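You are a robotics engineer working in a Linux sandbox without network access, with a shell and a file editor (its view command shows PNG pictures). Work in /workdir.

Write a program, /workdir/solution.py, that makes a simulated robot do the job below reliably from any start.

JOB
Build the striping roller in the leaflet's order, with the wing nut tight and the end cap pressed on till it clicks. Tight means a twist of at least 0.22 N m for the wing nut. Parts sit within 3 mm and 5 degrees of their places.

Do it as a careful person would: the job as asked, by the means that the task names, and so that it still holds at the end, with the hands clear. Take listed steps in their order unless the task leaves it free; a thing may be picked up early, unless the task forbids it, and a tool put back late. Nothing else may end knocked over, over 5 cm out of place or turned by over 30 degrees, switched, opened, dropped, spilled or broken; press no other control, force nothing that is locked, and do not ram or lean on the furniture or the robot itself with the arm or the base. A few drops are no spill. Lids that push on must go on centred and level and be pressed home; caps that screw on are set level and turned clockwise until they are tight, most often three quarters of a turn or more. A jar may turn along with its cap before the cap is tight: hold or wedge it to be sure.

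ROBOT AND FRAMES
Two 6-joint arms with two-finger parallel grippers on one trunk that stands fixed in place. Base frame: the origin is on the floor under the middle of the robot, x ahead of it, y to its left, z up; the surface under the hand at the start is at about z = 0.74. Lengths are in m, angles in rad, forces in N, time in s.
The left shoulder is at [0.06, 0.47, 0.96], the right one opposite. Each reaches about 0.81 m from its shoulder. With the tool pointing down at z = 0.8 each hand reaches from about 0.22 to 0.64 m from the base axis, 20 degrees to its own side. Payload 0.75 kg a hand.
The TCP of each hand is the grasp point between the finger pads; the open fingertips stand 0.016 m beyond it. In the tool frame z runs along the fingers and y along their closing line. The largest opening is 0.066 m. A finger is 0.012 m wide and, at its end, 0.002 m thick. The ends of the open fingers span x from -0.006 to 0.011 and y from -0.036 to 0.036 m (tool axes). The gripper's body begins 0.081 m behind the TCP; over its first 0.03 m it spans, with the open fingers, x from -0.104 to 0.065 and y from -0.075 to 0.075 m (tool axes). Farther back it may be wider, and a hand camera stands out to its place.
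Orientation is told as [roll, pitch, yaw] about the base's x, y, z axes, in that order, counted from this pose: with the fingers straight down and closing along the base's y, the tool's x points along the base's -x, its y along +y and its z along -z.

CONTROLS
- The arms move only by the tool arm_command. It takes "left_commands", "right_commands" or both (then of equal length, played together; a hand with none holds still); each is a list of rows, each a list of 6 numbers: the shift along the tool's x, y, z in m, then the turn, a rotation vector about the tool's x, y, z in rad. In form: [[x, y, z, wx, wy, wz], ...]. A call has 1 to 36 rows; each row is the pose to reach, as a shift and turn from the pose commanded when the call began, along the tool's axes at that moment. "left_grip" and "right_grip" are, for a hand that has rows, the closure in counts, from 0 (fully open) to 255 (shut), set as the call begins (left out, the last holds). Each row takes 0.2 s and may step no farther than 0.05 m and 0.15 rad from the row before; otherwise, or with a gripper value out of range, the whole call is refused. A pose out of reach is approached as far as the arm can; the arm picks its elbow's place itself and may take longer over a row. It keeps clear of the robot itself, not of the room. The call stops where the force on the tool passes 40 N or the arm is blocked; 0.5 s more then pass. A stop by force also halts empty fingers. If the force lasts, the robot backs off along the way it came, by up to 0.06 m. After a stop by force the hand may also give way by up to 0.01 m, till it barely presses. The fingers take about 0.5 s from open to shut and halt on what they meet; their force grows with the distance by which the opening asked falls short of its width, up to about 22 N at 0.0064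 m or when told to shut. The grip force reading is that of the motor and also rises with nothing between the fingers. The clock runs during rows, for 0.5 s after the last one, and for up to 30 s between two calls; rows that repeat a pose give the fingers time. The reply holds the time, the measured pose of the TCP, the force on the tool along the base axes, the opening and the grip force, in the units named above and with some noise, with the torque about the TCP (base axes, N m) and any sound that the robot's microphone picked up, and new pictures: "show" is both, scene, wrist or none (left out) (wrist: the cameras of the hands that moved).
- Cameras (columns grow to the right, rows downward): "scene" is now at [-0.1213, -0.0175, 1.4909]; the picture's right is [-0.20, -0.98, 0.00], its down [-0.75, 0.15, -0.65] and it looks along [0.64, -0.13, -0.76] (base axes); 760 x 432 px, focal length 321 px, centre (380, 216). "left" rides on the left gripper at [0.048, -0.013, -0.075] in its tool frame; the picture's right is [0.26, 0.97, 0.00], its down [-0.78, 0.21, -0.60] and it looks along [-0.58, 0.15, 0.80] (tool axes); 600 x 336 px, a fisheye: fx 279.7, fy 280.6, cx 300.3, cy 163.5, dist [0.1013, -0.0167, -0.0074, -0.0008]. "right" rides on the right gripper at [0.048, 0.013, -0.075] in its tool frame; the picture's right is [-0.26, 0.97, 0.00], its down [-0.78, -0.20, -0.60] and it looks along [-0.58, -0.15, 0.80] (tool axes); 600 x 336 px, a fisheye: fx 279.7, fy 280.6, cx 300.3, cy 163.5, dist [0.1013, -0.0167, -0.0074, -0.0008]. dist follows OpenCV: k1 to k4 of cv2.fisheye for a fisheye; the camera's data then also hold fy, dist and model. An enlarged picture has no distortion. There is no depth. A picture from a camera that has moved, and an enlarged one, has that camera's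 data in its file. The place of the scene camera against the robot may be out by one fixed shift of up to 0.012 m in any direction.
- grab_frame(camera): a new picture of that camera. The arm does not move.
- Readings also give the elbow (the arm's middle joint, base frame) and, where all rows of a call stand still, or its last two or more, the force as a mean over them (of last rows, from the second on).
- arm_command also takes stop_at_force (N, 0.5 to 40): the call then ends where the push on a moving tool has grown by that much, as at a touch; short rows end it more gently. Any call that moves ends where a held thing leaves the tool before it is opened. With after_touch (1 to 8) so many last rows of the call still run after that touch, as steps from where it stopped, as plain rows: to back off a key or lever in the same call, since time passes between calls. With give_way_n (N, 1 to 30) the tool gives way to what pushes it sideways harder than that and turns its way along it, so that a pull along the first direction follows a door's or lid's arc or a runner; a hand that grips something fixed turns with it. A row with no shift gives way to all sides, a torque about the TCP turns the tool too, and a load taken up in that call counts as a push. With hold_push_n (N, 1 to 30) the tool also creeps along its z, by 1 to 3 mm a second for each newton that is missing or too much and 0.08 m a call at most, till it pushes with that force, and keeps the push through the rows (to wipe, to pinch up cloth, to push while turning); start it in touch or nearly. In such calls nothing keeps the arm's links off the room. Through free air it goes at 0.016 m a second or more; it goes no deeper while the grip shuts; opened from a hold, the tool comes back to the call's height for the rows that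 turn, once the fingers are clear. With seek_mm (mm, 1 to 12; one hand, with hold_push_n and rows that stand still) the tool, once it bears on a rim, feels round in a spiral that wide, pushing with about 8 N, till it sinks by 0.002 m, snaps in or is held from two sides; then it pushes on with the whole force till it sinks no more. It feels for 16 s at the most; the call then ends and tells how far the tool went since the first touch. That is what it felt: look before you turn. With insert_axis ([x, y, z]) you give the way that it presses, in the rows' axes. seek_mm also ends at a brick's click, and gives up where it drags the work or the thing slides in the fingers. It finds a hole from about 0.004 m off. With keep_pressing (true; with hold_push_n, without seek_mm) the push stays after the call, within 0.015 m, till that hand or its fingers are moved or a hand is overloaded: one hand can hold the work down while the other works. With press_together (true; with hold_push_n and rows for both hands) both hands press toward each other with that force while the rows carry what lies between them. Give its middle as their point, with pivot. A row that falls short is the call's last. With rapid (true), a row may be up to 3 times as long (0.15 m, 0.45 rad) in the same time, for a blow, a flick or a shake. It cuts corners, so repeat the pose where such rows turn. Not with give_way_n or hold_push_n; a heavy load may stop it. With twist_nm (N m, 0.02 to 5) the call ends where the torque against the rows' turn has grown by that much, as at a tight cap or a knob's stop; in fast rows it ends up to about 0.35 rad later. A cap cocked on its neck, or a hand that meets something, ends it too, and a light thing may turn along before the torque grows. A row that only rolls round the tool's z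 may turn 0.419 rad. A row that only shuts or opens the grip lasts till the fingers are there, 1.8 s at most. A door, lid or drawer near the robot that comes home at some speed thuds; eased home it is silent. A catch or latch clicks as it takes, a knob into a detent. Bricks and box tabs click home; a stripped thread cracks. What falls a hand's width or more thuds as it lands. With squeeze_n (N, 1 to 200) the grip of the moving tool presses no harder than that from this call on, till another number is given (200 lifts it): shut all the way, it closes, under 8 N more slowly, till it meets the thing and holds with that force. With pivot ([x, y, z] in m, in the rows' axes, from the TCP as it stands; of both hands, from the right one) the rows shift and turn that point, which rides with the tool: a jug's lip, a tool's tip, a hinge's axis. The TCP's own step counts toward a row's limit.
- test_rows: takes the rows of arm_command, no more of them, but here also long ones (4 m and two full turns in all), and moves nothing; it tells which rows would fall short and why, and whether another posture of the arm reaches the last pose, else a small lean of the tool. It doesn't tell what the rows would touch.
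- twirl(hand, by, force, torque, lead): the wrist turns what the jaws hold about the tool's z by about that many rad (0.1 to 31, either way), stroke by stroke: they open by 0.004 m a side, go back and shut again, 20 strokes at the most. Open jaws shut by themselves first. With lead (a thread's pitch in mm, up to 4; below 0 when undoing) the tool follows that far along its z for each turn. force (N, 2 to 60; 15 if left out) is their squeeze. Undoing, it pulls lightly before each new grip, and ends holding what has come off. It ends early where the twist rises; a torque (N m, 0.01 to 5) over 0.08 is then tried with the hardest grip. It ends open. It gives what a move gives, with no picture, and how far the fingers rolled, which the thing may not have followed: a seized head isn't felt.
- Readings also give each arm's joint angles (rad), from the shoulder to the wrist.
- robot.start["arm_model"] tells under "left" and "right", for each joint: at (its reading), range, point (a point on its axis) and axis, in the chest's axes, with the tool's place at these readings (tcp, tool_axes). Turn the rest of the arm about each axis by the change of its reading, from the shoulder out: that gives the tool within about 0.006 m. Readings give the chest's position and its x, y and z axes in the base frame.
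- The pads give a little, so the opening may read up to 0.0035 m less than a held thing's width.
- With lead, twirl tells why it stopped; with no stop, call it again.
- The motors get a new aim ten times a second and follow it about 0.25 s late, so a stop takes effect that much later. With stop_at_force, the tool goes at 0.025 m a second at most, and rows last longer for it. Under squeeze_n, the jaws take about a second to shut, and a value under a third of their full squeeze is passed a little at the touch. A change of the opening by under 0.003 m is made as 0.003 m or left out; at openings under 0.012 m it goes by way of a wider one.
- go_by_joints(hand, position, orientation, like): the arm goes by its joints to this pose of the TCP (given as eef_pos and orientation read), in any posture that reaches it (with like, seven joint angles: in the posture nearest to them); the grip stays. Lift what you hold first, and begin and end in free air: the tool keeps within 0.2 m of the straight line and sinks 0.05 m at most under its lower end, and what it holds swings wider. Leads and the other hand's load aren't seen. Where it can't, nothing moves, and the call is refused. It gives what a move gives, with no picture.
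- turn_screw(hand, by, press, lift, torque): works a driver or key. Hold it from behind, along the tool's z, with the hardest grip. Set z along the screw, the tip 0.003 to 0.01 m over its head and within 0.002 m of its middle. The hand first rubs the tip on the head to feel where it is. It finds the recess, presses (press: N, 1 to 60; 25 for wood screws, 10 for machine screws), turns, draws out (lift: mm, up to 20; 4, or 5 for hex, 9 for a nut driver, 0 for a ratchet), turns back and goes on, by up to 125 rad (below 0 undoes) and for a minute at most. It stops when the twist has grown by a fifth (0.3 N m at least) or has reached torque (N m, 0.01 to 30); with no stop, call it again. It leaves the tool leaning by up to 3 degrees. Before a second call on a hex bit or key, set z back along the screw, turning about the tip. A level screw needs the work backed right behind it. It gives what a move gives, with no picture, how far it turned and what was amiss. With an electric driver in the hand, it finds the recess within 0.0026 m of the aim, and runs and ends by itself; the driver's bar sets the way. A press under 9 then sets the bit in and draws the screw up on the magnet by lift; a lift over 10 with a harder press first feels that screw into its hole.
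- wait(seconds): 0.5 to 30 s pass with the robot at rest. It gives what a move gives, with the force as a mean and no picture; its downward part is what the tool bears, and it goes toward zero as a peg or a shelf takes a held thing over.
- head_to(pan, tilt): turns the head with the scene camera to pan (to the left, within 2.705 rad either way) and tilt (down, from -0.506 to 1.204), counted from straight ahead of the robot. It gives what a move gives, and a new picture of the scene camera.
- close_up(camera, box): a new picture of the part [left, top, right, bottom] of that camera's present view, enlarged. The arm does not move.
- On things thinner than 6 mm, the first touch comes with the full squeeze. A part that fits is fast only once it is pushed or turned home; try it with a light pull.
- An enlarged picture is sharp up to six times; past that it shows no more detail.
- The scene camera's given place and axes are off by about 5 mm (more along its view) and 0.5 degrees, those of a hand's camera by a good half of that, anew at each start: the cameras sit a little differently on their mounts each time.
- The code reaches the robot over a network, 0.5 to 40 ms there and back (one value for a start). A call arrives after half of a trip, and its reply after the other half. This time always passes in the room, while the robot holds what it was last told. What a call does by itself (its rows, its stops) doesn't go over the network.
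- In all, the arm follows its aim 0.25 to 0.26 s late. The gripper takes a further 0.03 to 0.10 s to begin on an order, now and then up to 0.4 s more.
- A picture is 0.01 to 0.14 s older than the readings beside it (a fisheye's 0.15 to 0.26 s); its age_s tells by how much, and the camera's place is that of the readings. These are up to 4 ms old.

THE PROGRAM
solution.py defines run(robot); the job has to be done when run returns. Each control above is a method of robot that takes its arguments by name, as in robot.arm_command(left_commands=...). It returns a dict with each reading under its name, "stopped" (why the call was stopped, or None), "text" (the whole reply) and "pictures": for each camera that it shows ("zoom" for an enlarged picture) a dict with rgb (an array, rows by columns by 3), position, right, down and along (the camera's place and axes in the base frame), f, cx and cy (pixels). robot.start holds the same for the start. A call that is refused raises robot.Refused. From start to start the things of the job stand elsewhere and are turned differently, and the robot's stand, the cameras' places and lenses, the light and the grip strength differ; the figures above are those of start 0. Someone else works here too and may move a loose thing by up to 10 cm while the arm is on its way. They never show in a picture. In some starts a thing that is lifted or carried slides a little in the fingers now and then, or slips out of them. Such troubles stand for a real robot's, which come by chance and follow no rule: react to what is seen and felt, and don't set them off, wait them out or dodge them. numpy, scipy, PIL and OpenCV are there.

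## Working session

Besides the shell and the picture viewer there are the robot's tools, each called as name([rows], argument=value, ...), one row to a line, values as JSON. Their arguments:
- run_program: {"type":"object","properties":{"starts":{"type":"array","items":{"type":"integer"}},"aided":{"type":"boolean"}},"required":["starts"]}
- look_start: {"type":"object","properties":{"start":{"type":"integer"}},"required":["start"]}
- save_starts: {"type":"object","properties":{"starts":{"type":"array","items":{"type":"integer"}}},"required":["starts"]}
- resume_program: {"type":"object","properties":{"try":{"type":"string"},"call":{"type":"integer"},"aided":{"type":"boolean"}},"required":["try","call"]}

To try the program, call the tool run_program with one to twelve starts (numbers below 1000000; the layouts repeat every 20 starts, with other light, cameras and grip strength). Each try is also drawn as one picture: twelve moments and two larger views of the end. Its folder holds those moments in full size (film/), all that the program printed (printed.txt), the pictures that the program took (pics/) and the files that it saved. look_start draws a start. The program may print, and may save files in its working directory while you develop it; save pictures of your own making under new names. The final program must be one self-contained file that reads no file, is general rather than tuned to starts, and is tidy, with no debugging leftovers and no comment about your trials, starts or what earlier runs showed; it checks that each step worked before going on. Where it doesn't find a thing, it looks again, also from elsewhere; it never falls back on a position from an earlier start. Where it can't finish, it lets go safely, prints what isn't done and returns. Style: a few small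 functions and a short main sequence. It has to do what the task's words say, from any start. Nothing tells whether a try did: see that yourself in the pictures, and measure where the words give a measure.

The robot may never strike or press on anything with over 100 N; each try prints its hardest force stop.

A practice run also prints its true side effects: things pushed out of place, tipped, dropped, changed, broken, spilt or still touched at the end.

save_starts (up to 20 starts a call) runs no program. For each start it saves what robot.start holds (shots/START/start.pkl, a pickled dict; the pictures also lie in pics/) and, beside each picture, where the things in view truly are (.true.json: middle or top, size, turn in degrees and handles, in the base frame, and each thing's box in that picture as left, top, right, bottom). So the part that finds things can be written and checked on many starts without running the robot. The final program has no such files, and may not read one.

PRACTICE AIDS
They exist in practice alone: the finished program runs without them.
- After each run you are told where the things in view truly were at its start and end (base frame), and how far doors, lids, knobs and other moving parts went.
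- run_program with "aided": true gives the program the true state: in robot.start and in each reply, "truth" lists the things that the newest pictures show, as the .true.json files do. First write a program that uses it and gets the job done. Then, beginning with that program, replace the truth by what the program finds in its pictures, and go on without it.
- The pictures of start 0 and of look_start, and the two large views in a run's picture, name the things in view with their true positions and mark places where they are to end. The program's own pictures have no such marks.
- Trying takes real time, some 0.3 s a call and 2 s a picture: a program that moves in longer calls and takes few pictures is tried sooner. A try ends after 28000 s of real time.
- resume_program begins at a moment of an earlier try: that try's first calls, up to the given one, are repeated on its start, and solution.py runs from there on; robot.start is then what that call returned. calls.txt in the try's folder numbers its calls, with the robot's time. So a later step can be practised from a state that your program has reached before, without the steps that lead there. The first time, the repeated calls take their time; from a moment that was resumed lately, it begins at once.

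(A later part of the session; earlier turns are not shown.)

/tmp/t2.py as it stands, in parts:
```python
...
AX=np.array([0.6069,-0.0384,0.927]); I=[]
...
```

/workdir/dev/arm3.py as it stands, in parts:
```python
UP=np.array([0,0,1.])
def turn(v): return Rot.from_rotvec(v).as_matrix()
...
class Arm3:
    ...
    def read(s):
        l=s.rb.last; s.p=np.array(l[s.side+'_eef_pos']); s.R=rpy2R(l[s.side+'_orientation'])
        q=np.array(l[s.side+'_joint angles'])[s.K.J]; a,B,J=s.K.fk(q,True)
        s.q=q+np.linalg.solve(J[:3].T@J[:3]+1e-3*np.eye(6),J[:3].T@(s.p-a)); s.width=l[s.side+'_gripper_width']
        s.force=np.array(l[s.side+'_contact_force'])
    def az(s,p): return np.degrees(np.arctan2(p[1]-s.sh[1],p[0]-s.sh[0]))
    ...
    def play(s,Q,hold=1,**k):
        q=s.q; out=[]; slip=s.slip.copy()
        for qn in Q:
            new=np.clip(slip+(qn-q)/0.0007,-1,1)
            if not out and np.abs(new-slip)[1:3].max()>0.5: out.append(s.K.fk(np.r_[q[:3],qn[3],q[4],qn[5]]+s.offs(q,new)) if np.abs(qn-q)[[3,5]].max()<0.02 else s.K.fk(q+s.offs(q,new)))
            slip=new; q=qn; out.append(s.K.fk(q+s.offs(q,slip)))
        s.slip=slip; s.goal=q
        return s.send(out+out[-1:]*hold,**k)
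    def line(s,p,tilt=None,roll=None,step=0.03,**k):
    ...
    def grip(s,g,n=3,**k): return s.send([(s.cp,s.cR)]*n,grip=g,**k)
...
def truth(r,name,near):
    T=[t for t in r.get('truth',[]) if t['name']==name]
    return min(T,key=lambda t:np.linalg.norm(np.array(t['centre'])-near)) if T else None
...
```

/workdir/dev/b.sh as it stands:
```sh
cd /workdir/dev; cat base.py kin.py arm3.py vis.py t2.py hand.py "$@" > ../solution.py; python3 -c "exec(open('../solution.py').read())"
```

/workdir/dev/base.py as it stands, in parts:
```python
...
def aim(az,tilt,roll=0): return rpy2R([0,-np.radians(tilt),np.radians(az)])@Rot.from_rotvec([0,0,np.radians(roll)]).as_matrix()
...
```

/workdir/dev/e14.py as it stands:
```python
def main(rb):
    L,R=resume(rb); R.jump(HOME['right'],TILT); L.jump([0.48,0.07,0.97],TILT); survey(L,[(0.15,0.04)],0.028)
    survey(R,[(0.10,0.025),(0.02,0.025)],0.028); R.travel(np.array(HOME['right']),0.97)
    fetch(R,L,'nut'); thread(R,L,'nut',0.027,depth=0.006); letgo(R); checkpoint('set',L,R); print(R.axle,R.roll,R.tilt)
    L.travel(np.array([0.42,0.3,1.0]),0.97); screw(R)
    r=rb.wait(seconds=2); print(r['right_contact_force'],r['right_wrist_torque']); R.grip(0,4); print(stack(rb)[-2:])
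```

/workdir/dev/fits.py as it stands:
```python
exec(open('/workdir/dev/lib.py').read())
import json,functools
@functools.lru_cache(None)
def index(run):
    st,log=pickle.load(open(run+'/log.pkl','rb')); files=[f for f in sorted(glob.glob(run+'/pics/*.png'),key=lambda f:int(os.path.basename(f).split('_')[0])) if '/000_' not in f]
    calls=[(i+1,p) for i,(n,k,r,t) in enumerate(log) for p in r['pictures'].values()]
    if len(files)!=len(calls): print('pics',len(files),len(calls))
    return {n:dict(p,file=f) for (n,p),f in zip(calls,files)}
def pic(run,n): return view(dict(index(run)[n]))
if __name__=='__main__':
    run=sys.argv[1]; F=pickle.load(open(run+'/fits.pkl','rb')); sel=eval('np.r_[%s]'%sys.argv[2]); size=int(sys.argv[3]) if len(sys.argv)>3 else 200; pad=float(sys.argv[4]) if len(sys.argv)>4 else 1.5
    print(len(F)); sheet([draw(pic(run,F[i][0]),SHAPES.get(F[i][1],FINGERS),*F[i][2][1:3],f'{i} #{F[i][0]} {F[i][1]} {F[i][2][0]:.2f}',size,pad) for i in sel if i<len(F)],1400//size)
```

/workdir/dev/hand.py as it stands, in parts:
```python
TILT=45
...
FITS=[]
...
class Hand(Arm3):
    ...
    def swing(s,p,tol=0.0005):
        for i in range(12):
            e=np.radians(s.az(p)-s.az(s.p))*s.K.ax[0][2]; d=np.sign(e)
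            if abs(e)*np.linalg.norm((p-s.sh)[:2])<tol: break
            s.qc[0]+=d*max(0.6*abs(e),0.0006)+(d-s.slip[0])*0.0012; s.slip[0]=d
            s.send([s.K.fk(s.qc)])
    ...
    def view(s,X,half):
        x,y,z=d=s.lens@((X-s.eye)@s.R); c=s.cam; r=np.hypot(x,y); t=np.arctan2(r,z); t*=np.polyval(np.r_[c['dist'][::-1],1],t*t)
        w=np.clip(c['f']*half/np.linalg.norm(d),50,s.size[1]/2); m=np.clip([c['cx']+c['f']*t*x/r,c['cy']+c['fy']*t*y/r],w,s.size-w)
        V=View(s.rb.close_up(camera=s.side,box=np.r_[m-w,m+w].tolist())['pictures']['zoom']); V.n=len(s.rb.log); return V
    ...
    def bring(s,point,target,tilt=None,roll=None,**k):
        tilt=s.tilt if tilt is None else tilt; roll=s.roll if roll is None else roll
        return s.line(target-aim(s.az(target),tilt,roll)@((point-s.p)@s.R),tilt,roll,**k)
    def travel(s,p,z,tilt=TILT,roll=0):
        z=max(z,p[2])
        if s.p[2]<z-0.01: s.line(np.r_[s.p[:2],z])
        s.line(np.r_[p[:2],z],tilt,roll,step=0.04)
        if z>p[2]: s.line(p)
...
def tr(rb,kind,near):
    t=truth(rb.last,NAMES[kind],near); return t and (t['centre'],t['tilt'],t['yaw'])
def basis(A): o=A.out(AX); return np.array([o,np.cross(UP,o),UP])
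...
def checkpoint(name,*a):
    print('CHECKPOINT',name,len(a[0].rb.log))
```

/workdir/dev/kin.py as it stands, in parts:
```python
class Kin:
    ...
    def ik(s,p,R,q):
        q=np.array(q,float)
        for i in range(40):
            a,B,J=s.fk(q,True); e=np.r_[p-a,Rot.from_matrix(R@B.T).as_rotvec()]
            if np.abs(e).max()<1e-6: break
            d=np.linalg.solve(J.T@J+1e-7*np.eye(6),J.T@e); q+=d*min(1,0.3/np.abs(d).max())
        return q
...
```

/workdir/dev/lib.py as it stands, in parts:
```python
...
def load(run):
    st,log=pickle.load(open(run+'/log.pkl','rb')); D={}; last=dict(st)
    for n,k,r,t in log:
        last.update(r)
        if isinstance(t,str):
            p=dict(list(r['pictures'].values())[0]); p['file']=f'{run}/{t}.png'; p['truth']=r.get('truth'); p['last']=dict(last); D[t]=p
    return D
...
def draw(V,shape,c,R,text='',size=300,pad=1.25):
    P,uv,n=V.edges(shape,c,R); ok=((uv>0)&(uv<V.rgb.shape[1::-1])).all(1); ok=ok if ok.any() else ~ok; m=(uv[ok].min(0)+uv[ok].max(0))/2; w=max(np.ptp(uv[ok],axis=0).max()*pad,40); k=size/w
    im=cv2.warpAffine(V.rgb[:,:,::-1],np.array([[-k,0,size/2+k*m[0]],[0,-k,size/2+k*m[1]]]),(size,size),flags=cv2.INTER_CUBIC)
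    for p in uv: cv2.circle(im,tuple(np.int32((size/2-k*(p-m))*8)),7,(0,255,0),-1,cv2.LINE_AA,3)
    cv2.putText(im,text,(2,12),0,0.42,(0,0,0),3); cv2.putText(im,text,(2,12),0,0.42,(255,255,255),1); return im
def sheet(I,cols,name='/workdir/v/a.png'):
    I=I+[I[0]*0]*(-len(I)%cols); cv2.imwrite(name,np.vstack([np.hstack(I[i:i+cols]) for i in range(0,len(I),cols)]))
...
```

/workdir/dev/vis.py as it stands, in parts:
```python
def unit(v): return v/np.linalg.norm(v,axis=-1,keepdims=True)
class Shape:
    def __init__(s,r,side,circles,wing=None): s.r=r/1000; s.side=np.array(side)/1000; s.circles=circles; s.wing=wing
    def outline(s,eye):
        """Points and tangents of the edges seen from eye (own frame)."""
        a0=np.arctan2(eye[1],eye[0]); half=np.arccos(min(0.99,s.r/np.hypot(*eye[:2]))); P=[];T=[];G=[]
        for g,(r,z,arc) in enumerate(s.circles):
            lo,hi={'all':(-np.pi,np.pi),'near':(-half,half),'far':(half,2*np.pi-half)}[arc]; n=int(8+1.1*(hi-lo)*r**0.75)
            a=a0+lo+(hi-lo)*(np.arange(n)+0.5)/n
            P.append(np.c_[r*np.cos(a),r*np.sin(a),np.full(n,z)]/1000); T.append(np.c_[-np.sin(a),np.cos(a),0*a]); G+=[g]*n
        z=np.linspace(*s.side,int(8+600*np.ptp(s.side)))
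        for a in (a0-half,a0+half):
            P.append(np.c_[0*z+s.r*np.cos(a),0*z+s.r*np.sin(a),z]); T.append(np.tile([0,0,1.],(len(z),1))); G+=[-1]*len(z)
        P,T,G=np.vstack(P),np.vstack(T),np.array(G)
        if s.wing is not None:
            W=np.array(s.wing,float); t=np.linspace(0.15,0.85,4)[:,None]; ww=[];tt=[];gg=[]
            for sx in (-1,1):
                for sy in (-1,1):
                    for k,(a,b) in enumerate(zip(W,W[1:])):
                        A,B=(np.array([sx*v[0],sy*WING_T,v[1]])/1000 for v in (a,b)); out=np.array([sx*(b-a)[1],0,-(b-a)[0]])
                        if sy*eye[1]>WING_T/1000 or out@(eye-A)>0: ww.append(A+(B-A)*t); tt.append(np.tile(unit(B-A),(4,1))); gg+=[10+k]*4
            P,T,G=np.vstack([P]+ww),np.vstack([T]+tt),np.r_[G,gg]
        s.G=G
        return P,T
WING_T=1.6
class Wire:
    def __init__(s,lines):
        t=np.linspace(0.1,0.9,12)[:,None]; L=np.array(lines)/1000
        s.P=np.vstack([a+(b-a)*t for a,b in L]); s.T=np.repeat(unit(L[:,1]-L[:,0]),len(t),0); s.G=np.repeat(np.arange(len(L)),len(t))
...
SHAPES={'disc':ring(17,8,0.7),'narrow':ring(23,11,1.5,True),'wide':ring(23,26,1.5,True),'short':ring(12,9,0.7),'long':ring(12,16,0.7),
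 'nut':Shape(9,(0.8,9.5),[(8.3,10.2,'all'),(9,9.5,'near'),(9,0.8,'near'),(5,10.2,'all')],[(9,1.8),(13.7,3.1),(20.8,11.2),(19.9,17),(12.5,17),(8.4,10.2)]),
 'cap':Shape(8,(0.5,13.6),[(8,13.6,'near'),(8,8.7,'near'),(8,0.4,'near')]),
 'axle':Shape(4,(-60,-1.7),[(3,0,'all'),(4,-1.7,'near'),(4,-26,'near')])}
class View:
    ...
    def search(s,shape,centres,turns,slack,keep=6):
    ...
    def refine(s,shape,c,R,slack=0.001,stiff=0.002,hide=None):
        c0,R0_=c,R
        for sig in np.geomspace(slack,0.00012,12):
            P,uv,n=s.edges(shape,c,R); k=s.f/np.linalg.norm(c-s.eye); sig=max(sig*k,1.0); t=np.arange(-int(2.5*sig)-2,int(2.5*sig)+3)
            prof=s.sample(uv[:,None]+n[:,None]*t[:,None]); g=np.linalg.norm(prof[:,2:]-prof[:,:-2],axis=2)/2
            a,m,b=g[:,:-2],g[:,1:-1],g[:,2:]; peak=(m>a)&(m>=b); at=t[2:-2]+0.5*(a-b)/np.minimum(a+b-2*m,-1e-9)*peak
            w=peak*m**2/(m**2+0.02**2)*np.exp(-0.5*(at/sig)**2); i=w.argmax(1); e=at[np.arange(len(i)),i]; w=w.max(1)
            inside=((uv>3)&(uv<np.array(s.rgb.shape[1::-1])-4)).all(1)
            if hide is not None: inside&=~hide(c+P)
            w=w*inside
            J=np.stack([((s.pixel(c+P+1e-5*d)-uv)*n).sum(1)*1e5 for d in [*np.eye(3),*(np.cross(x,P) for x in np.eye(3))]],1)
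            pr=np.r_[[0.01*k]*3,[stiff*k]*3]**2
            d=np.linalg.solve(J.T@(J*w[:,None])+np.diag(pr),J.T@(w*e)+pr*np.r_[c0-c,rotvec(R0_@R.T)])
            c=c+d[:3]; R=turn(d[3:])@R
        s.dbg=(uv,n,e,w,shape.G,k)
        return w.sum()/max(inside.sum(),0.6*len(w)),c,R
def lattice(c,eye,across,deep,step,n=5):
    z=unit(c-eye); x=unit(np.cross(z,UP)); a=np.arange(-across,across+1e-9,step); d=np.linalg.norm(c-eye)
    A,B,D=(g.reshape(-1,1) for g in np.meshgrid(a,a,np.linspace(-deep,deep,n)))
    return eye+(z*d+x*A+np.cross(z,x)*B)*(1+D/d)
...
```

View /workdir/v/a.png

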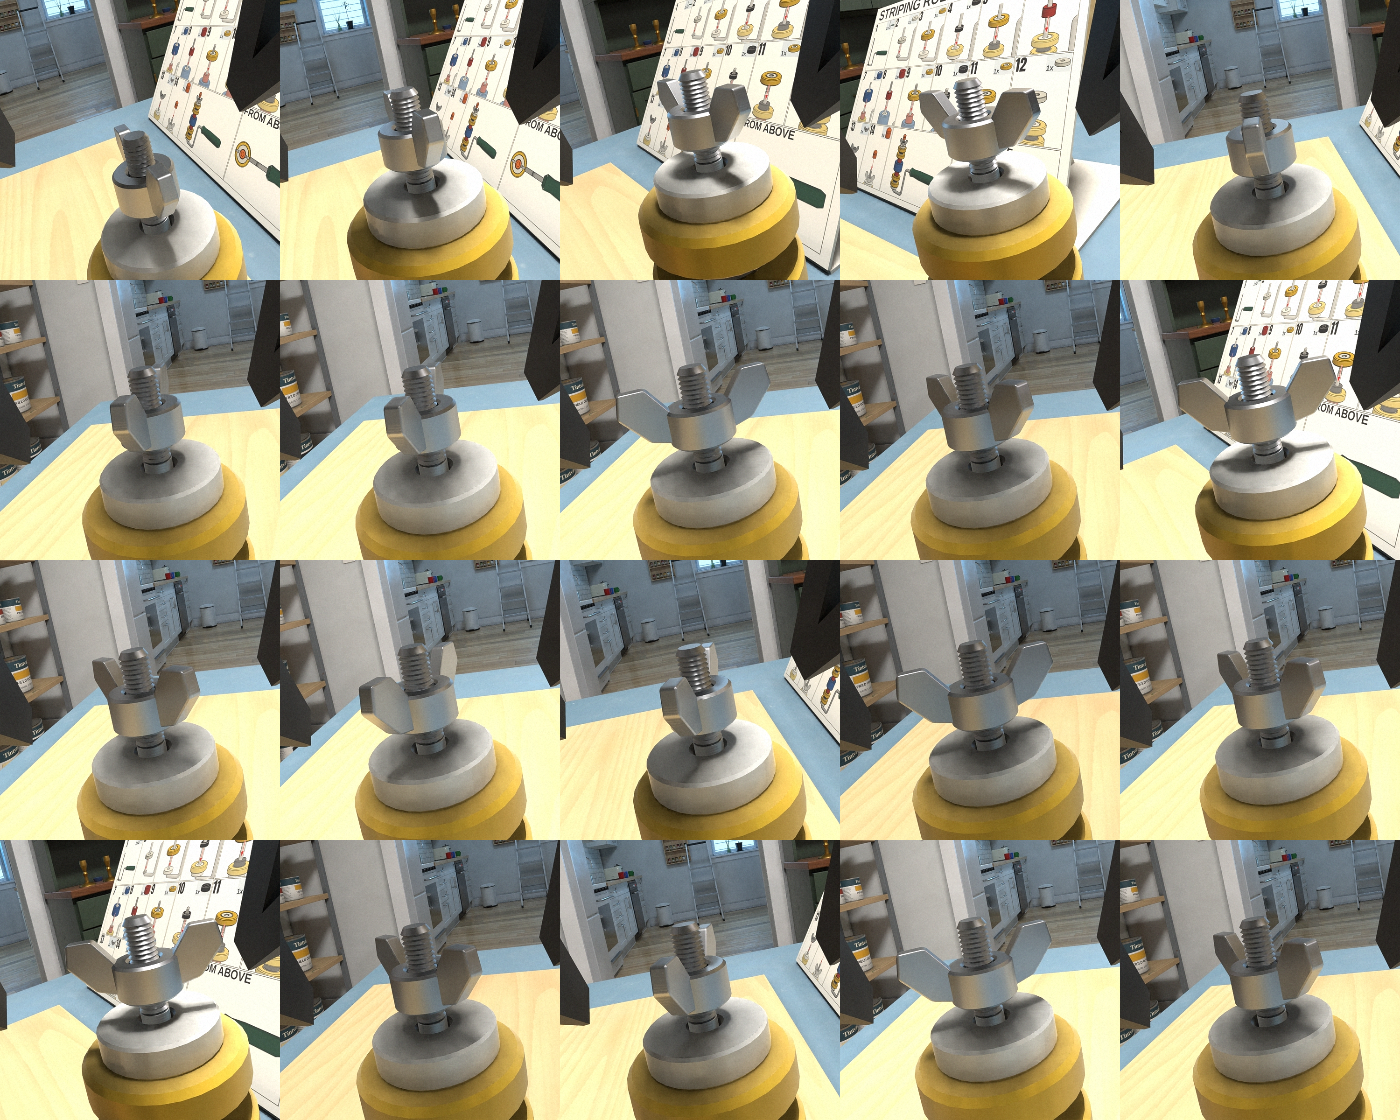

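```bash
cd /workdir; python3 - <<'E'
s=open('dev/vis.py').read()
s=s.replace("pr=np.r_[[0.01*k]*3,[stiff*k]*3]**2","pr=np.r_[[0.01*k]*3,np.ones(3)*stiff*k]**2")
s=s.replace("""            P,T,G=np.vstack([P]+ww),np.vstack([T]+tt),np.r_[G,gg]
""","""            P,T,G=np.vstack([P]+ww),np.vstack([T]+tt),np.r_[G,gg]
            X=(P+unit(eye-P)*np.arange(0.0008,0.03,0.001)[:,None,None])*1000; r=np.hypot(X[...,0],X[...,1]); x,y,z=np.abs(X[...,0]),np.abs(X[...,1]),X[...,2]
            solid=((r<8.6)&(z>0.3)&(z<9.9))|((r<s.rod)&(z<20))|((y<WING_T)&(z<16.6)&(x<20)&(z>1.15*x-12.2)&(z<1.66*x-4.2)&(z>2))
            P,T,G=(a[~solid.any(0)] for a in (P,T,G))
""")
s=s.replace("def __init__(s,r,side,circles,wing=None): s.r","def __init__(s,r,side,circles,wing=None,rod=0): s.rod=rod; s.r")
open('dev/vis.py','w').write(s)
E
cat > /tmp/a.py <<'E'
exec(open('/workdir/dev/fits.py').read().split("if __name__")[0])
def wrap(a,half=90): return (a+half)%(2*half)-half
def heading(R): return np.degrees(np.arctan2(R[1,0],R[0,0]))
run='runs/028_start2'; F=pickle.load(open(run+'/fits.pkl','rb')); I=[]; st,log=pickle.load(open(run+'/log.pkl','rb'))
N=SHAPES['nut']; ON=Shape(9,(0.8,9.5),N.circles,N.wing,4); HUB=Shape(9,(0.8,9.5),N.circles[:3])
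rng=np.random.default_rng(0)
for i,(n,k,f) in enumerate(F):
    if k=='nut' and n>79:
        V=pic(run,n); t=truth(log[n-1][2],'wing nut',f[1]); t0=time.time()
        c=f[1]+rng.uniform(-1,1,3)*0.002; R=turn(np.cross(UP,f[2][:,2]))
        out=[]
        for y in np.radians(np.arange(0,180,30)):
            out+=V.search(ON,lattice(c,V.eye,0.004,0.004,0.001,3),[R@turn(UP*(y+a)) for a in np.radians(np.arange(0,30,5))],0.0008,1)
        out=[V.refine(ON,c,Q,stiff=[0.04,0.04,0.002]) for _,c,Q in sorted(out,key=lambda f:-f[0])[:3]]
        sc,c,Q=max(out,key=lambda f:f[0])
        print(i,'%.2f'%sc,'err %.0f'%wrap(heading(Q)-t['yaw']),'old %.0f'%wrap(heading(f[2])-t['yaw']),[('%.2f'%o[0],round(wrap(heading(o[2])-t['yaw']))) for o in out],np.round((c-f[1])*1000,1),'%.1fs'%(time.time()-t0))
        I.append(draw(V,ON,c,Q,f'{i} {sc:.2f}',280,1.4))
sheet(I[:20],5)
E
python3 /tmp/a.py
```

```text
26 0.71 err 2 old 3 [('0.71', 2), ('0.58', -19), ('0.53', -66)] [-0.2 -0.1  0.1] 0.2s
27 0.72 err 2 old 2 [('0.72', 2), ('0.59', 14), ('0.50', 47)] [-0.1 -0.1  0. ] 0.2s
28 0.71 err 1 old 2 [('0.71', 1), ('0.44', 17), ('0.33', -40)] [-0.7 -0.2  0.2] 0.2s
29 0.71 err 0 old 1 [('0.71', 0), ('0.56', 13), ('0.46', -25)] [-0.6 -0.   0.2] 0.2s
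30 0.76 err 2 old 2 [('0.76', 2), ('0.65', 14), ('0.55', -18)] [-0.  0.  0.] 0.2s
31 0.66 err 3 old 1 [('0.66', 3), ('0.43', 16), ('0.52', -16)] [-0.5 -0.7  0.4] 0.2s
32 0.66 err 2 old 1 [('0.66', 2), ('0.42', 16), ('0.48', -19)] [-0. -0.  0.] 0.2s
33 0.76 err 2 old -2 [('0.76', 2), ('0.74', 3), ('0.56', -79)] [-0.6 -1.1  0.5] 0.2s
34 0.68 err 3 old 10 [('0.68', 3), ('0.47', -13), ('0.44', 16)] [-0.6 -2.   0.8] 0.2s
35 0.69 err 1 old -5 [('0.66', 0), ('0.58', 9), ('0.69', 1)] [-0.5 -0.3  0.3] 0.2s
36 0.71 err 3 old 10 [('0.71', 3), ('0.60', -11), ('0.56', 12)] [ 0.1  0.3 -0.1] 0.2s
37 0.70 err 2 old 1 [('0.70', 2), ('0.69', 2), ('0.36', 52)] [-0.3 -0.6  0.2] 0.2s
38 0.69 err 2 old 2 [('0.68', 2), ('0.69', 2), ('0.34', -48)] [-0. -0.  0.] 0.2s
39 0.74 err 4 old -1 [('0.74', 4), ('0.70', 7), ('0.63', 84)] [-0.6 -1.1  0.5] 0.2s
40 0.70 err 4 old 12 [('0.70', 4), ('0.59', -9), ('0.55', 14)] [-0.5 -1.6  0.6] 0.2s
41 0.71 err 2 old -3 [('0.71', 2), ('0.65', 8), ('0.70', 1)] [-0. -0.  0.] 0.2s
42 0.71 err 3 old -3 [('0.71', 3), ('0.37', -16), ('0.57', 13)] [-0.7 -2.2  1. ] 0.2s
43 0.69 err 2 old 1 [('0.68', 2), ('0.69', 2), ('0.47', -33)] [-0.3 -0.3  0.2] 0.2s
44 0.76 err 3 old -1 [('0.76', 3), ('0.72', 7), ('0.71', 0)] [-0.6 -1.1  0.5] 0.2s
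45 0.69 err 4 old 12 [('0.69', 4), ('0.33', -15), ('0.54', 14)] [ 0.   0.2 -0.1] 0.2s
46 0.71 err 3 old 12 [('0.71', 3), ('0.67', 4), ('0.59', -6)] [-0.7 -0.4  0.3] 0.2s
47 0.70 err 3 old 48 [('0.70', 3), ('0.69', 3), ('0.33', 66)] [-0.1 -0.2  0.1] 0.2s
48 0.69 err 2 old 42 [('0.69', 2), ('0.43', 18), ('0.45', -14)] [-0.1 -0.  -0. ] 0.2s
49 0.75 err 2 old 57 [('0.75', 2), ('0.61', -5), ('0.45', 73)] [-0.9 -0.8  0.5] 0.2s
50 0.72 err 3 old 72 [('0.72', 3), ('0.43', -88), ('0.42', 64)] [-0.1 -0.1  0.1] 0.2s
51 0.69 err 2 old 69 [('0.69', 2), ('0.68', 3), ('0.60', -75)] [-0.5 -0.1  0.2] 0.2s
52 0.70 err 3 old 82 [('0.70', 3), ('0.52', -9), ('0.39', 59)] [ 0.4  1.4 -0.5] 0.2s
53 0.69 err 2 old 82 [('0.69', 2), ('0.67', 2), ('0.56', -66)] [-0.9 -0.3  0.4] 0.2s
```

View /workdir/v/a.png

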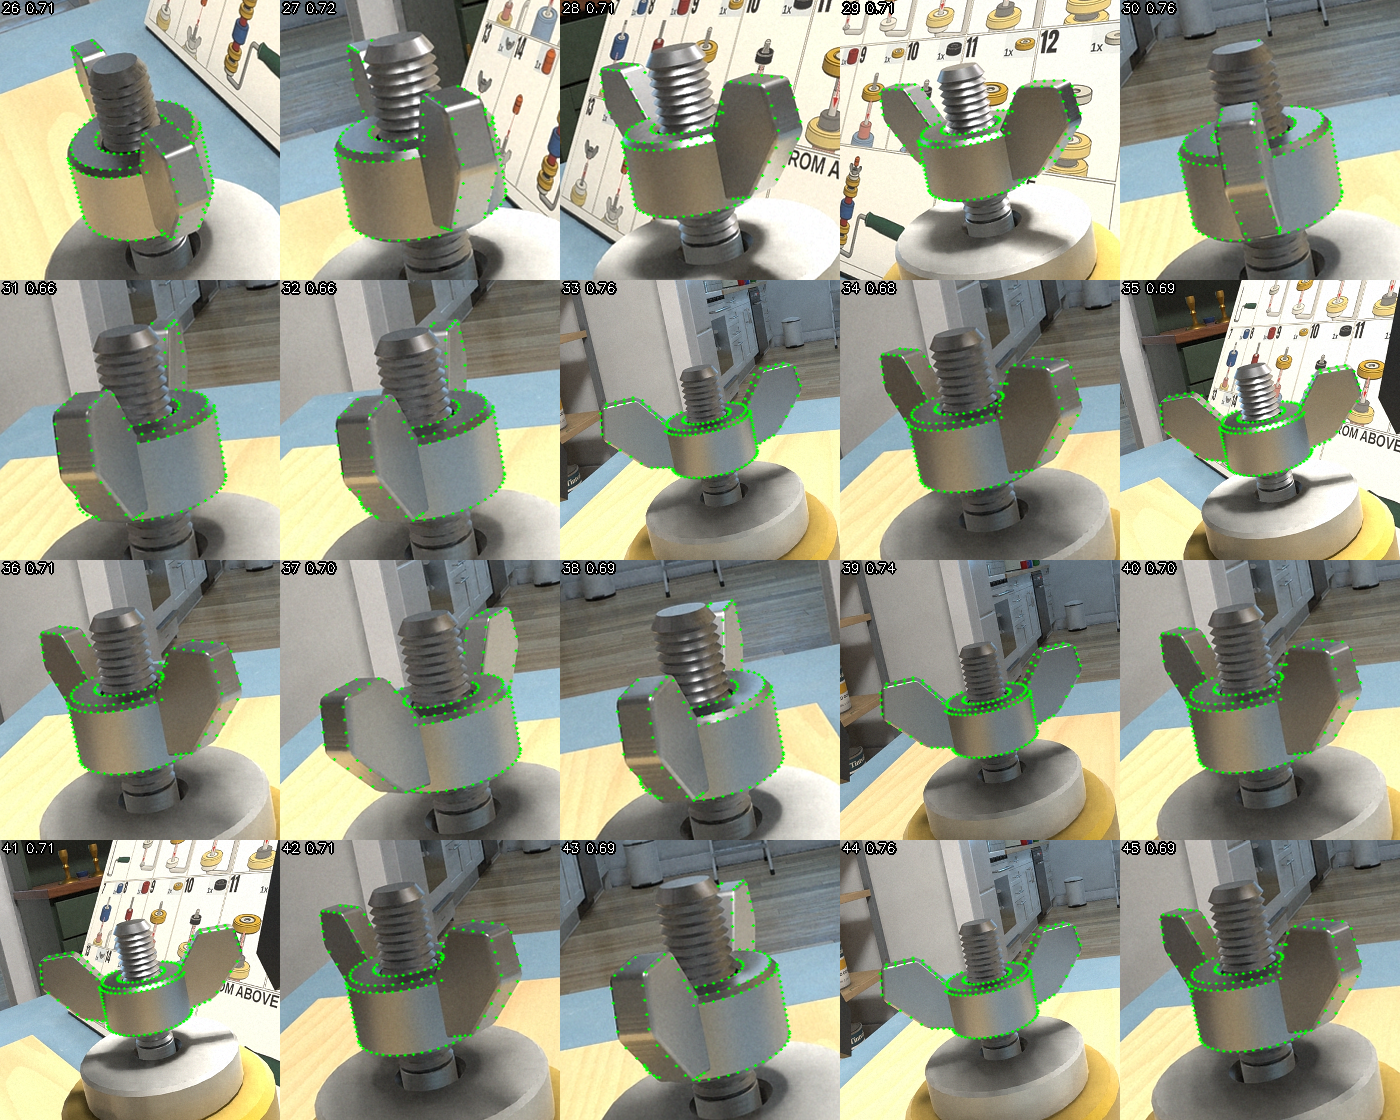

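```bash
cd /workdir; cat > /tmp/b.py <<'E'
exec(open('/tmp/a.py').read().split("rng=")[0])
D=[]
for i,(n,k,f) in enumerate(F):
    if k=='nut' and n>79:
        V=pic(run,n); t=truth(log[n-1][2],'wing nut',f[1]); R=turn(np.cross(UP,f[2][:,2]))@turn(UP*np.radians(t['yaw']+2))
        D.append((V,*V.refine(ON,f[1],R,stiff=[0.04,0.04,0.002])[1:],t))
p=np.array([1.6,1.8,13.7,3.1,20.8,11.2,19.9,17,12.5,17,8.4,8.3,10.2,9.5,0.8,5])
def mk(p):
    global WING_T; WING_T=p[0]
    return Shape(9,(p[14],p[13]),[(p[11],p[12],'all'),(9,p[13],'near'),(9,p[14],'near'),(p[15],p[12],'all')],[(9,p[1]),p[2:4],p[4:6],p[6:8],p[8:10],(p[10],10.2)],4)
def cost(p):
    S=mk(p); return np.mean([V.refine(S,c,R,slack=0.0002,stiff=[0.04,0.04,0.002])[0] for V,c,R,t in D[::3]])
b=cost(p); print(b)
for st_ in (0.5,0.25):
  for j in range(len(p)):
    for d in (st_,-st_):
        while True:
            q=p.copy(); q[j]+=d; c=cost(q)
            if c>b+0.0005: p,b=q,c
            else: break
  print(b,p)
S=mk(p); w0=None;tot=0
for V,c,R,t in D:
    sc,c,R=V.refine(S,c,R,stiff=[0.04,0.04,0.002]); up=R[:,2]
    if w0 is not None: tot+=(w0-t['yaw'])%360
    w0=t['yaw']
    C=V.search(SHAPES['disc'],c-0.008*up-np.arange(-0.002,0.012,0.0005)[:,None]*up,[R],0.0008,2); s2,c2,R2=max((V.refine(SHAPES['disc'],c_,R,stiff=0.04) for _,c_,_ in C),key=lambda f:f[0])
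    e=unit((c2-V.eye)); d=c2+0.008*up-c; hz=e-up*(e@up); k=(d@hz)/(hz@hz)
    print('%.2f %.2f gap %.2f along-ray-corrected %.2f  expected %.2f'%(sc,s2,-d@up*1000,-(d-k*e)@up*1000,8.5-tot/360*1.25),np.round(d*1000,1))
E
python3 /tmp/b.py
```

```text
0.710502334069675
0.7477572416483557 [ 2.1  2.3 13.2  3.1 20.8 10.7 19.9 17.  13.  17.   7.9  8.3 10.2  9.5  0.8  5. ]
0.7688418510887413 [ 2.1   2.05 13.45  3.1  20.55 10.95 19.65 17.   13.   17.    7.9   8.3  10.2   9.5   0.8   5.  ]
0.77 0.58 gap 7.19 along-ray-corrected 7.72  expected 8.50 [-0.4 -1.  -7.1]
0.65 0.67 gap 7.57 along-ray-corrected 7.65  expected 8.50 [ 0.1 -0.7 -7.5]
0.73 0.68 gap 7.55 along-ray-corrected 7.32  expected 8.50 [ 0.5 -0.6 -7.5]
0.74 0.65 gap 7.50 along-ray-corrected 7.42  expected 8.50 [ 0.2 -0.6 -7.5]
0.78 0.69 gap 7.52 along-ray-corrected 7.79  expected 8.50 [-0.1 -0.9 -7.5]
0.81 0.65 gap 7.42 along-ray-corrected 7.67  expected 8.50 [-0.  -0.8 -7.4]
0.80 0.64 gap 7.44 along-ray-corrected 7.75  expected 8.50 [-0.1 -0.9 -7.4]
0.79 0.68 gap 7.34 along-ray-corrected 7.58  expected 8.28 [ 0.2 -0.9 -7.3]
0.78 0.67 gap 7.17 along-ray-corrected 7.21  expected 8.07 [ 0.2 -0.6 -7.1]
0.74 0.64 gap 7.09 along-ray-corrected 7.12  expected 8.07 [ 0.2 -0.8 -7.1]
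0.77 0.65 gap 7.16 along-ray-corrected 7.22  expected 8.07 [ 0.2 -0.6 -7.1]
0.77 0.69 gap 6.91 along-ray-corrected 6.94  expected 7.82 [-0.2 -0.3 -6.9]
0.76 0.67 gap 6.77 along-ray-corrected 7.09  expected 7.82 [-0.5 -0.6 -6.7]
0.79 0.67 gap 6.66 along-ray-corrected 6.75  expected 7.66 [-0.1 -0.4 -6.6]
0.77 0.65 gap 6.62 along-ray-corrected 6.56  expected 7.43 [ 0.1 -0.3 -6.6]
0.78 0.65 gap 6.39 along-ray-corrected 6.52  expected 7.43 [-0.1 -0.8 -6.4]
0.79 0.64 gap 6.50 along-ray-corrected 6.53  expected 7.43 [ 0.1 -0.4 -6.5]
0.78 0.69 gap 6.13 along-ray-corrected 6.22  expected 7.19 [ 0.3 -0.7 -6.1]
0.80 0.69 gap 6.14 along-ray-corrected 6.10  expected 7.03 [ 0.4 -0.4 -6.1]
0.76 0.66 gap 5.96 along-ray-corrected 5.69  expected 6.81 [-0.6  0.5 -6. ]
0.76 0.66 gap 5.77 along-ray-corrected 6.12  expected 6.81 [-0.7 -0.  -5.8]
0.77 0.68 gap 5.60 along-ray-corrected 5.69  expected 6.56 [-0.2 -0.4 -5.6]
0.69 0.63 gap 5.43 along-ray-corrected 5.18  expected 6.41 [ 0.6 -0.4 -5.4]
0.71 0.67 gap 5.59 along-ray-corrected 5.27  expected 6.41 [ 0.7 -0.2 -5.6]
0.78 0.67 gap 5.46 along-ray-corrected 5.38  expected 6.41 [ 0.5 -0.4 -5.4]
0.77 0.62 gap 4.98 along-ray-corrected 5.10  expected 6.21 [-0.1 -0.6 -5. ]
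0.74 0.67 gap 5.35 along-ray-corrected 5.12  expected 6.17 [ 0.6 -0.1 -5.4]
0.74 0.63 gap 5.12 along-ray-corrected 5.02  expected 6.17 [ 0.3 -0.5 -5.1]
```

```bash
cd /workdir; python3 - <<'E'
s=open('dev/vis.py').read()
s=s.replace("[(9,1.8),(13.7,3.1),(20.8,11.2),(19.9,17),(12.5,17),(8.4,10.2)]","[(9,2),(13.4,3.1),(20.6,11),(19.7,17),(13,17),(7.9,10.2)]").replace("WING_T=1.6","WING_T=2.1")
open('dev/vis.py','w').write(s)
E
cat > dev/nut.py <<'E'
SWING=33
ON=Shape(9,(0.8,9.5),SHAPES['nut'].circles,SHAPES['nut'].wing,4)
def frame(R,c,up): o=R.out(c); o=unit(o-up*(o@up)); return np.array([o,np.cross(up,o),up]).T
def stance(R,c,up,yaw,q,side=0):
    """Joints that set the fingertips on both sides of the upright through c."""
    T=frame(R,c,up)@aim(yaw,TILT)
    return R.K.ik(c-T@(R.corner+[0,side,0]),T,q)
def sweep(R,centre,up,y0,y1,step,low=0.003,sink=0,**k):
    n=int(np.ceil(abs(y1-y0)/step)); Q=[]; q=R.q
    for i,y in enumerate(np.linspace(y0,y1,n+1)[min(n,1):]): q=stance(R,centre(y)+(low-sink*min(1,(i+1)/3))*up,up,y,q); Q.append(q)
    return R.play(Q,**k)
def see_nut(R,c,up,across):
    B=frame(R,c,up); V=R.view(c+0.004*UP,0.03+across); C=lattice(c,V.eye,across,across,0.001,3)
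    out=[V.search(ON,C,[B@turn(UP*a) for a in np.radians(np.arange(y,y+30,5))],0.0008,1)[0] for y in range(0,180,30)]
    f=sc,c,Q=max((V.refine(ON,c,Q,stiff=[0.04,0.04,0.002]) for _,c,Q in sorted(out,key=lambda f:-f[0])[:3]),key=lambda f:f[0]); FITS.append((V.n,'nut',f)); u=Q[:,2]
    C=V.search(SHAPES['disc'],c-np.arange(0.006,0.02,0.0005)[:,None]*u,[Q],0.0008,2); f=s2,c2,Q2=max((V.refine(SHAPES['disc'],b,Q,stiff=0.04) for _,b,_ in C),key=lambda f:f[0]); FITS.append((V.n,'disc',f))
    return (sc,s2),c,wrap(heading(B.T@Q)),(c-c2)@u-0.008
def plan(w):
    hub=min(SWING,w+25) if w<SWING+26 else -99; tips=wrap(w+90); tips=min(SWING,tips+5) if tips<SWING+10 else -99
    return max(hub,tips)
def spin(R,c,up):
    rb=R.rb; B=frame(R,c,up)
    def go(P):
        Q=[]; q=R.q
        for a,z in P: a=np.radians(a); q=stance(R,c+B@[-0.017*np.sin(a),-0.016*np.cos(a),z],up,0,q,-0.033); Q.append(q)
        return R.play(Q)
    go([(-20,0.035),(-20,0.026)]); a=-20
    for k in range(16):
        sc,c1,w,gap=see_nut(R,c,up,0.005); wing=(90-w+25)%180-25
        print(k,len(rb.log),np.round(sc,2),'wing %.0f gap %.2f'%(wing,gap*1000),np.round((c1-c)@B*1000,1),tr(rb,'nut',AX),tr(rb,'disc',AX),rb.last['clock']); c=c1
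        if gap<0.0009: break
        a0=max(-60,wing-55)
        r=go([(a0,0.024),(a0,0.014),(a0,0.012)]+[(t,0.012) for t in np.arange(165,a0,-22.5)[::-1]]+[(165,0.012),(160,0.024),(100,0.025),(40,0.025),(-20,0.025)])
        if r['stopped']: break
    return c
def screw(R,twist=0.3,n=14):
    rb=R.rb; a,Q=R.axle; up=Q[:,2]; c=a-0.0195*up; R.travel(c+0.06*UP,0.96,R.tilt,R.roll); R.bring(R.tip,c+0.025*UP)
    sc,c,w,gap=see_nut(R,c,up,0.008); print('nut',np.round(sc,2),(c-a)*1000,w,gap)
    c=spin(R,c,up); checkpoint('spun',R); R.bring(R.tip,c+0.03*UP); R.bring(R.tip,c+0.003*UP)
    C={}; y=0
    for y1 in (0,-SWING,SWING):
        sweep(R,lambda t:C.get(0,c),up,y,y1,8); y=y1; sc,c,w,gap=see_nut(R,C.get(0,c),up,0.007); C[y]=c
        print('  cal',y,np.round(sc,2),basis(R)@(c-a)*1000,round(w,1),gap,tr(rb,'nut',AX))
    Y=np.array(list(C)); P=np.polyfit(Y,np.array(list(C.values())),2); off=np.zeros(3); centre=lambda t:np.array([t*t,t,1])@P+off
    for k in range(n):
        for j in range(3):
            y0=plan(w); sweep(R,centre,up,y,y0,8); y=y0
            sc,c,w,gap=see_nut(R,centre(y),up,0.004); d=c-centre(y); off+=d*[0.3,0.3,1]
            if abs(plan(w)-y)<8: break
        R.swing(R.p+c-R.tip,0.001)
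        e=basis(R)@(c+0.003*up-R.tip); t0=tr(rb,'nut',AX)
        r0=R.grip(255,4); wd=R.width; r=sweep(R,centre,up,y,-SWING,4,sink=0.001,twist_nm=twist)
        y1=wrap(np.degrees(np.arctan2(R.R[1,2],R.R[0,2]))-R.az(c),180); 
        print(k,len(rb.log),np.round(sc,2),'w %.0f y %.0f->%.0f'%(w,y,y1),'gap %.2f'%(gap*1000),'e',np.round(e*1000,1),t0,wd,R.width,r0['right_wrist_torque'],r['right_contact_force'],r['right_wrist_torque'])
        if r['stopped']:
            r=rb.wait(seconds=0.5); print('   ',r['right_contact_force'],r['right_wrist_torque']); twist+=0.1
        R.grip(0,3); w=wrap(w+y1-y); y=y1
        if twist>0.55: break
    sc,c,w,gap=see_nut(R,centre(y),up,0.004); print(sc,w,gap,tr(rb,'nut',AX)); R.line(R.p+0.05*UP)
E
sh dev/b.sh res.py nut.py e14.py
```

```text
(no output)
```

resume_program(try="024_start2", call=694, aided=true)

```text
start 2: the program ran to its end; ended at 1153 s after 238 calls; force stops 0; side effects: none; picture: runs/029_start2/film.png
truly, at the start (base frame, m): end disc middle [0.541, 0.18, 0.756], turned -135.0 degrees; narrow foam ring middle [0.658, 0.191, 0.757], turned -135.0 degrees; short spacer middle [0.59, 0.23, 0.756], turned -135.0 degrees; narrow foam ring middle [0.714, 0.247, 0.757], turned -135.0 degrees; long spacer middle [0.336, -0.025, 0.76], turned -135.0 degrees; wide foam ring middle [0.318, -0.148, 0.765], turned -135.0 degrees; long spacer middle [0.29, -0.071, 0.76], turned -135.0 degrees; narrow foam ring middle [0.375, -0.092, 0.757], turned -135.0 degrees; short spacer middle [0.636, 0.276, 0.756], turned -135.0 degrees; narrow foam ring middle [0.689, 0.329, 0.757], turned -135.0 degrees; end disc middle [0.385, 0.025, 0.756], turned -135.0 degrees; wing nut middle [0.488,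 0.127, 0.76], turned -135.0 degrees; end cap middle [0.431, 0.071, 0.76], turned -135.0 degrees; roller frame middle [0.541, -0.103, 0.84], turned -135.0 degrees; roller parts board middle [0.544, 0.021, 0.789], turned -135.0 degrees
truly, at the end (base frame, m): end disc middle [0.604, -0.039, 0.895], turned -160.0 degrees; narrow foam ring middle [0.604, -0.039, 0.797], turned -166.0 degrees; narrow foam ring middle [0.604, -0.039, 0.866], turned 179.0 degrees; long spacer middle [0.604, -0.039, 0.81], turned 164.0 degrees; wide foam ring middle [0.604, -0.039, 0.831], turned -136.0 degrees; long spacer middle [0.604, -0.039, 0.852], turned -151.0 degrees; narrow foam ring middle [0.604, -0.039, 0.777], turned -123.0 degrees; short spacer middle [0.604, -0.039, 0.876], turned -174.0 degrees; narrow foam ring middle [0.604, -0.039, 0.886], turned 165.0 degrees; end disc middle [0.604, -0.039, 0.768], turned -176.0 degrees; wing nut middle [0.604, -0.039, 0.913], turned -77.0 degrees; end cap middle [0.431, 0.071, 0.76], turned -135.0 degrees; roller frame middle [0.54, -0.103, 0.84], turned -135.0 degrees; roller parts board middle [0.544, 0.021, 0.789], turned -135.0 degrees; striping roller leaflet middle [0.959, -0.01, 0.873], turned -138.0 degrees
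```

```bash
cd /workdir; cut -c1-300 runs/029_start2/log.txt
```

```text
  survey left 0.67 0.28 [-1.9914 -0.312  -3.4214] [0.0024 0.0052 1.    ]
  survey right 0.73 0.3 [-8.6342 10.2377 -8.6229] [-0.0125  0.0426  0.999 ]
  survey right 0.66 0.29 [-7.2693  7.0461 -5.6491] [-0.0108  0.0463  0.9989]
  far left nut 0.76 [-0.556   0.7921  0.7872] [ 0.0132 -0.0022  0.9999] -83
  held 0.67 0.017 [-0.4604 -4.8125  1.3622] [-0.0173  0.0411  0.999 ] ([0.489, 0.126, 0.812], 4, -135.0)
  put 7 -0.00019999999999997797
  post 0.7 0.29 [-0.5037  0.1643 -0.1589] [0.0135 0.0066 0.9999]
  far right nut 0.78 [-11.0822  -1.2475  -8.033 ] [-0.0086  0.0432  0.999 ] -3
  held 0.72 0.0168 [0.6634 0.2596 0.755 ] [-0.0115  0.0486  0.9988] ([0.396, 0.013, 0.811], 0, -124.0)
   0 [0.67 0.84 0.35 0.67] e [ 1.6 -0.7] gap 13.4 lean [2.7 0.1] T [  4.1  -1.2 -13.5] 3
   1 [0.65 0.9  0.34 0.77] e [-0.9  1.4] gap 5.7 lean [1.7 0. ] T [ 1.7  0.7 -6.5] 0
     peck 6 [-0.3 -0.2 -1.2] [ -0.    0.6 -11.2]
   2 [0.68 0.82 0.31 0.72] e [ 0.1 -0.6] gap -7.1 lean [0.5 0.2] T [ 2.6 -1.3  7.5] 1
  let go [(0.916, 'wing nut', [0.605, -0.04], 0, -139.0)]
CHECKPOINT set 78
(array([ 0.598 , -0.0374,  0.9215]), array([[ 0.9993,  0.0013, -0.0385],
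       [-0.0001,  0.9995,  0.0317],
       [ 0.0385, -0.0317,  0.9988]])) -3.975570166373417 43.672394982380396
nut [0.66 0.37] [  0.7563  -1.6877 -20.334 ] 5.085354478524266 0.007600332747378839
0 85 [0.61 0.58] wing 86 gap 7.09 [ 1.9 -1.8  0.6] ([0.605, -0.04, 0.916], 0, -139.0) ([0.605, -0.04, 0.895], 0, -170.0) 902.4
1 87 [0.6  0.54] wing 90 gap 7.06 [1.1 2.  1.4] ([0.605, -0.039, 0.916], 0, -143.0) ([0.605, -0.039, 0.895], 0, -169.0) 906.4
2 89 [0.59 0.54] wing 92 gap 7.28 [-0.5  0.3 -0.2] ([0.604, -0.038, 0.916], 0, -145.0) ([0.604, -0.038, 0.895], 0, -167.0) 910.4
3 91 [0.64 0.56] wing 92 gap 7.43 [-0.5  0.7  0.1] ([0.604, -0.038, 0.916], 0, -147.0) ([0.604, -0.038, 0.895], 0, -165.0) 914.4
4 93 [0.66 0.53] wing 95 gap 7.35 [ 0.4 -0.1  0.2] ([0.604, -0.038, 0.916], 0, -148.0) ([0.604, -0.038, 0.895], 0, -166.0) 918.5
5 95 [0.61 0.39] wing 96 gap 7.77 [-0.7 -1.1 -0.2] ([0.605, -0.039, 0.916], 0, -150.0) ([0.604, -0.04, 0.895], 0, -164.0) 922.5
6 97 [0.62 0.5 ] wing 97 gap 7.15 [ 0.  -0.2 -0.4] ([0.604, -0.039, 0.916], 0, -150.0) ([0.605, -0.039, 0.895], 0, -164.0) 926.6
7 99 [0.62 0.51] wing 98 gap 7.15 [0.3 0.3 0.3] ([0.605, -0.039, 0.916], 0, -151.0) ([0.604, -0.039, 0.895], 0, -164.0) 930.6
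8 101 [0.63 0.36] wing 99 gap 6.47 [ 0.1 -0.2  0.3] ([0.604, -0.039, 0.916], 0, -152.0) ([0.605, -0.04, 0.895], 0, -164.0) 934.6
9 103 [0.65 0.5 ] wing 99 gap 7.47 [-0.2  0.2 -0.4] ([0.604, -0.039, 0.916], 0, -153.0) ([0.604, -0.039, 0.895], 0, -165.0) 938.5
10 105 [0.65 0.52] wing 100 gap 7.39 [-0.2  0.8  0. ] ([0.604, -0.039, 0.916], 0, -154.0) ([0.604, -0.039, 0.895], 0, -163.0) 942.5
11 107 [0.62 0.52] wing 103 gap 7.13 [ 0.4 -0.8  0.2] ([0.604, -0.039, 0.916], 0, -155.0) ([0.604, -0.04, 0.895], 0, -165.0) 946.6
12 109 [0.62 0.5 ] wing 104 gap 7.23 [-0.5 -0.9 -0.2] ([0.605, -0.04, 0.916], 0, -156.0) ([0.604, -0.04, 0.895], 0, -164.0) 950.6
13 111 [0.65 0.52] wing 104 gap 7.37 [0.7 0.7 0.2] ([0.605, -0.039, 0.916], 0, -157.0) ([0.605, -0.039, 0.895], 0, -164.0) 954.6
14 113 [0.66 0.51] wing 105 gap 7.45 [-1.   1.3 -0.4] ([0.604, -0.038, 0.916], 0, -158.0) ([0.604, -0.038, 0.895], 0, -164.0) 958.6
15 115 [0.7  0.53] wing 105 gap 7.24 [ 0.2 -0.5  0.3] ([0.604, -0.039, 0.916], 0, -158.0) ([0.603, -0.039, 0.895], 0, -165.0) 962.6
CHECKPOINT spun 116
  cal 0 [0.61 0.6 ] [  1.0273   0.1971 -20.7496] -17.0 0.007351894866406439 ([0.605, -0.039, 0.916], 0, -160.0)
  cal -33 [0.54 0.61] [  4.055   -0.6765 -12.959 ] -18.1 0.0077592062164755435 ([0.605, -0.039, 0.916], 0, -160.0)
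  cal 33 [0.57 0.63] [ -1.3431  -0.294  -21.6984] -18.2 0.007366232449584759 ([0.605, -0.039, 0.916], 0, -160.0)
0 130 [0.61 0.62] w -16 y 7->-34 gap 7.60 e [ 0.4 -0.2  0.3] ([0.605, -0.039, 0.916], 0, -160.0) 0.0158 0.0158 [0.1, -0.27, -0.04] [-8.5, -10.6, 0.1] [0.07, -0.19, 0.19]
1 137 [0.61 0.61] w -57 y 33->-35 gap 7.17 e [-0.1  0.9  1.8] ([0.605, -0.04, 0.915], 0, 164.0) 0.0406 0.0403 [-0.02, -0.04, 0.02] [-8.2, -10.0, -0.8] [0.01, -0.13, 0.19]
2 146 [0.63 0.58] w 65 y -20->-34 gap 7.32 e [-0.  -0.8  2.6] ([0.605, -0.039, 0.915], 0, 101.0) 0.0403 0.0403 [0.17, -0.15, 0.18] [-9.0, -9.8, 0.6] [0.17, -0.1, 0.18]
3 153 [0.68 0.64] w 53 y 33->-35 gap 7.43 e [-1.9  0.9  0.7] ([0.604, -0.039, 0.915], 0, 89.0) 0.0158 0.0158 [-0.14, 0.11, 0.09] [-7.2, -10.0, 0.0] [0.11, -0.2, 0.2]
4 160 [0.61 0.58] w -9 y 10->-35 gap 6.82 e [-0.7  1.   1.6] ([0.604, -0.039, 0.915], 0, 28.0) 0.0158 0.0158 [-0.03, 0.05, 0.03] [-7.3, -9.9, -0.9] [0.15, -0.17, 0.14]
5 167 [0.65 0.62] w -54 y 33->-35 gap 6.66 e [0.5 0.7 1.8] ([0.604, -0.039, 0.915], 0, -15.0) 0.0403 0.0403 [-0.03, 0.0, 0.0] [-8.2, -10.5, -0.2] [0.01, -0.11, 0.15]
6 177 [0.67 0.6 ] w 67 y -18->-35 gap 6.40 e [2.  0.6 2.3] ([0.604, -0.039, 0.915], 0, -77.0) 0.0403 0.0403 [0.19, -0.12, 0.14] [-8.3, -11.4, -1.0] [0.06, -0.1, 0.21]
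7 184 [0.64 0.56] w 53 y 33->-35 gap 6.69 e [-1.3  0.6  1.7] ([0.605, -0.04, 0.915], 0, -90.0) 0.0158 0.0158 [-0.04, -0.02, 0.0] [-8.2, -11.1, -1.3] [0.14, -0.17, 0.17]
8 192 [0.6  0.57] w -8 y 11->-35 gap 5.84 e [0.5 0.2 0.6] ([0.604, -0.039, 0.914], 0, -152.0) 0.0158 0.0158 [0.1, -0.13, -0.02] [-7.9, -10.8, -0.1] [0.08, -0.18, 0.16]
9 200 [0.65 0.61] w -54 y 33->-35 gap 6.05 e [0.1 0.1 1.7] ([0.604, -0.039, 0.914], 0, 165.0) 0.0403 0.0403 [-0.03, 0.02, 0.03] [-7.4, -10.4, -0.2] [0.0, -0.08, 0.18]
10 209 [0.68 0.58] w 68 y -18->-35 gap 5.66 e [ 1.5 -0.6  2.1] ([0.604, -0.039, 0.914], 0, 102.0) 0.0403 0.0403 [-0.09, 0.23, -0.09] [-8.5, -11.5, -1.3] [0.14, -0.07, 0.12]
11 217 [0.66 0.61] w 52 y 33->-35 gap 6.04 e [-1.3  0.2  2.3] ([0.604, -0.039, 0.914], 0, 89.0) 0.0158 0.0158 [-0.06, 0.03, -0.02] [-7.4, -10.1, 0.5] [0.05, -0.05, 0.15]
12 225 [0.6  0.57] w -9 y 10->-35 gap 5.55 e [-0.5 -0.2  1.8] ([0.604, -0.039, 0.914], 0, 27.0) 0.0158 0.0158 [-0.09, -0.15, -0.03] [-8.0, -11.2, -1.7] [0.05, -0.25, 0.18]
13 232 [0.65 0.59] w -53 y 33->-35 gap 5.34 e [0.  1.1 0.1] ([0.604, -0.039, 0.914], 0, -14.0) 0.0403 0.0403 [-0.07, -0.04, 0.01] [-6.8, -9.6, -0.4] [0.11, -0.15, 0.17]
(np.float64(0.6966355849124809), np.float64(0.5738404600909451)) 65.78657624740833 0.005096264879269362 ([0.604, -0.039, 0.913], 0, -77.0)
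[0.1, 0.6, -4.2] [0.06, -0.16, 0.03]
[(0.895, 'end disc', [0.604, -0.039], 0, -160.0), (0.913, 'wing nut', [0.604, -0.039], 0, -77.0)]
```

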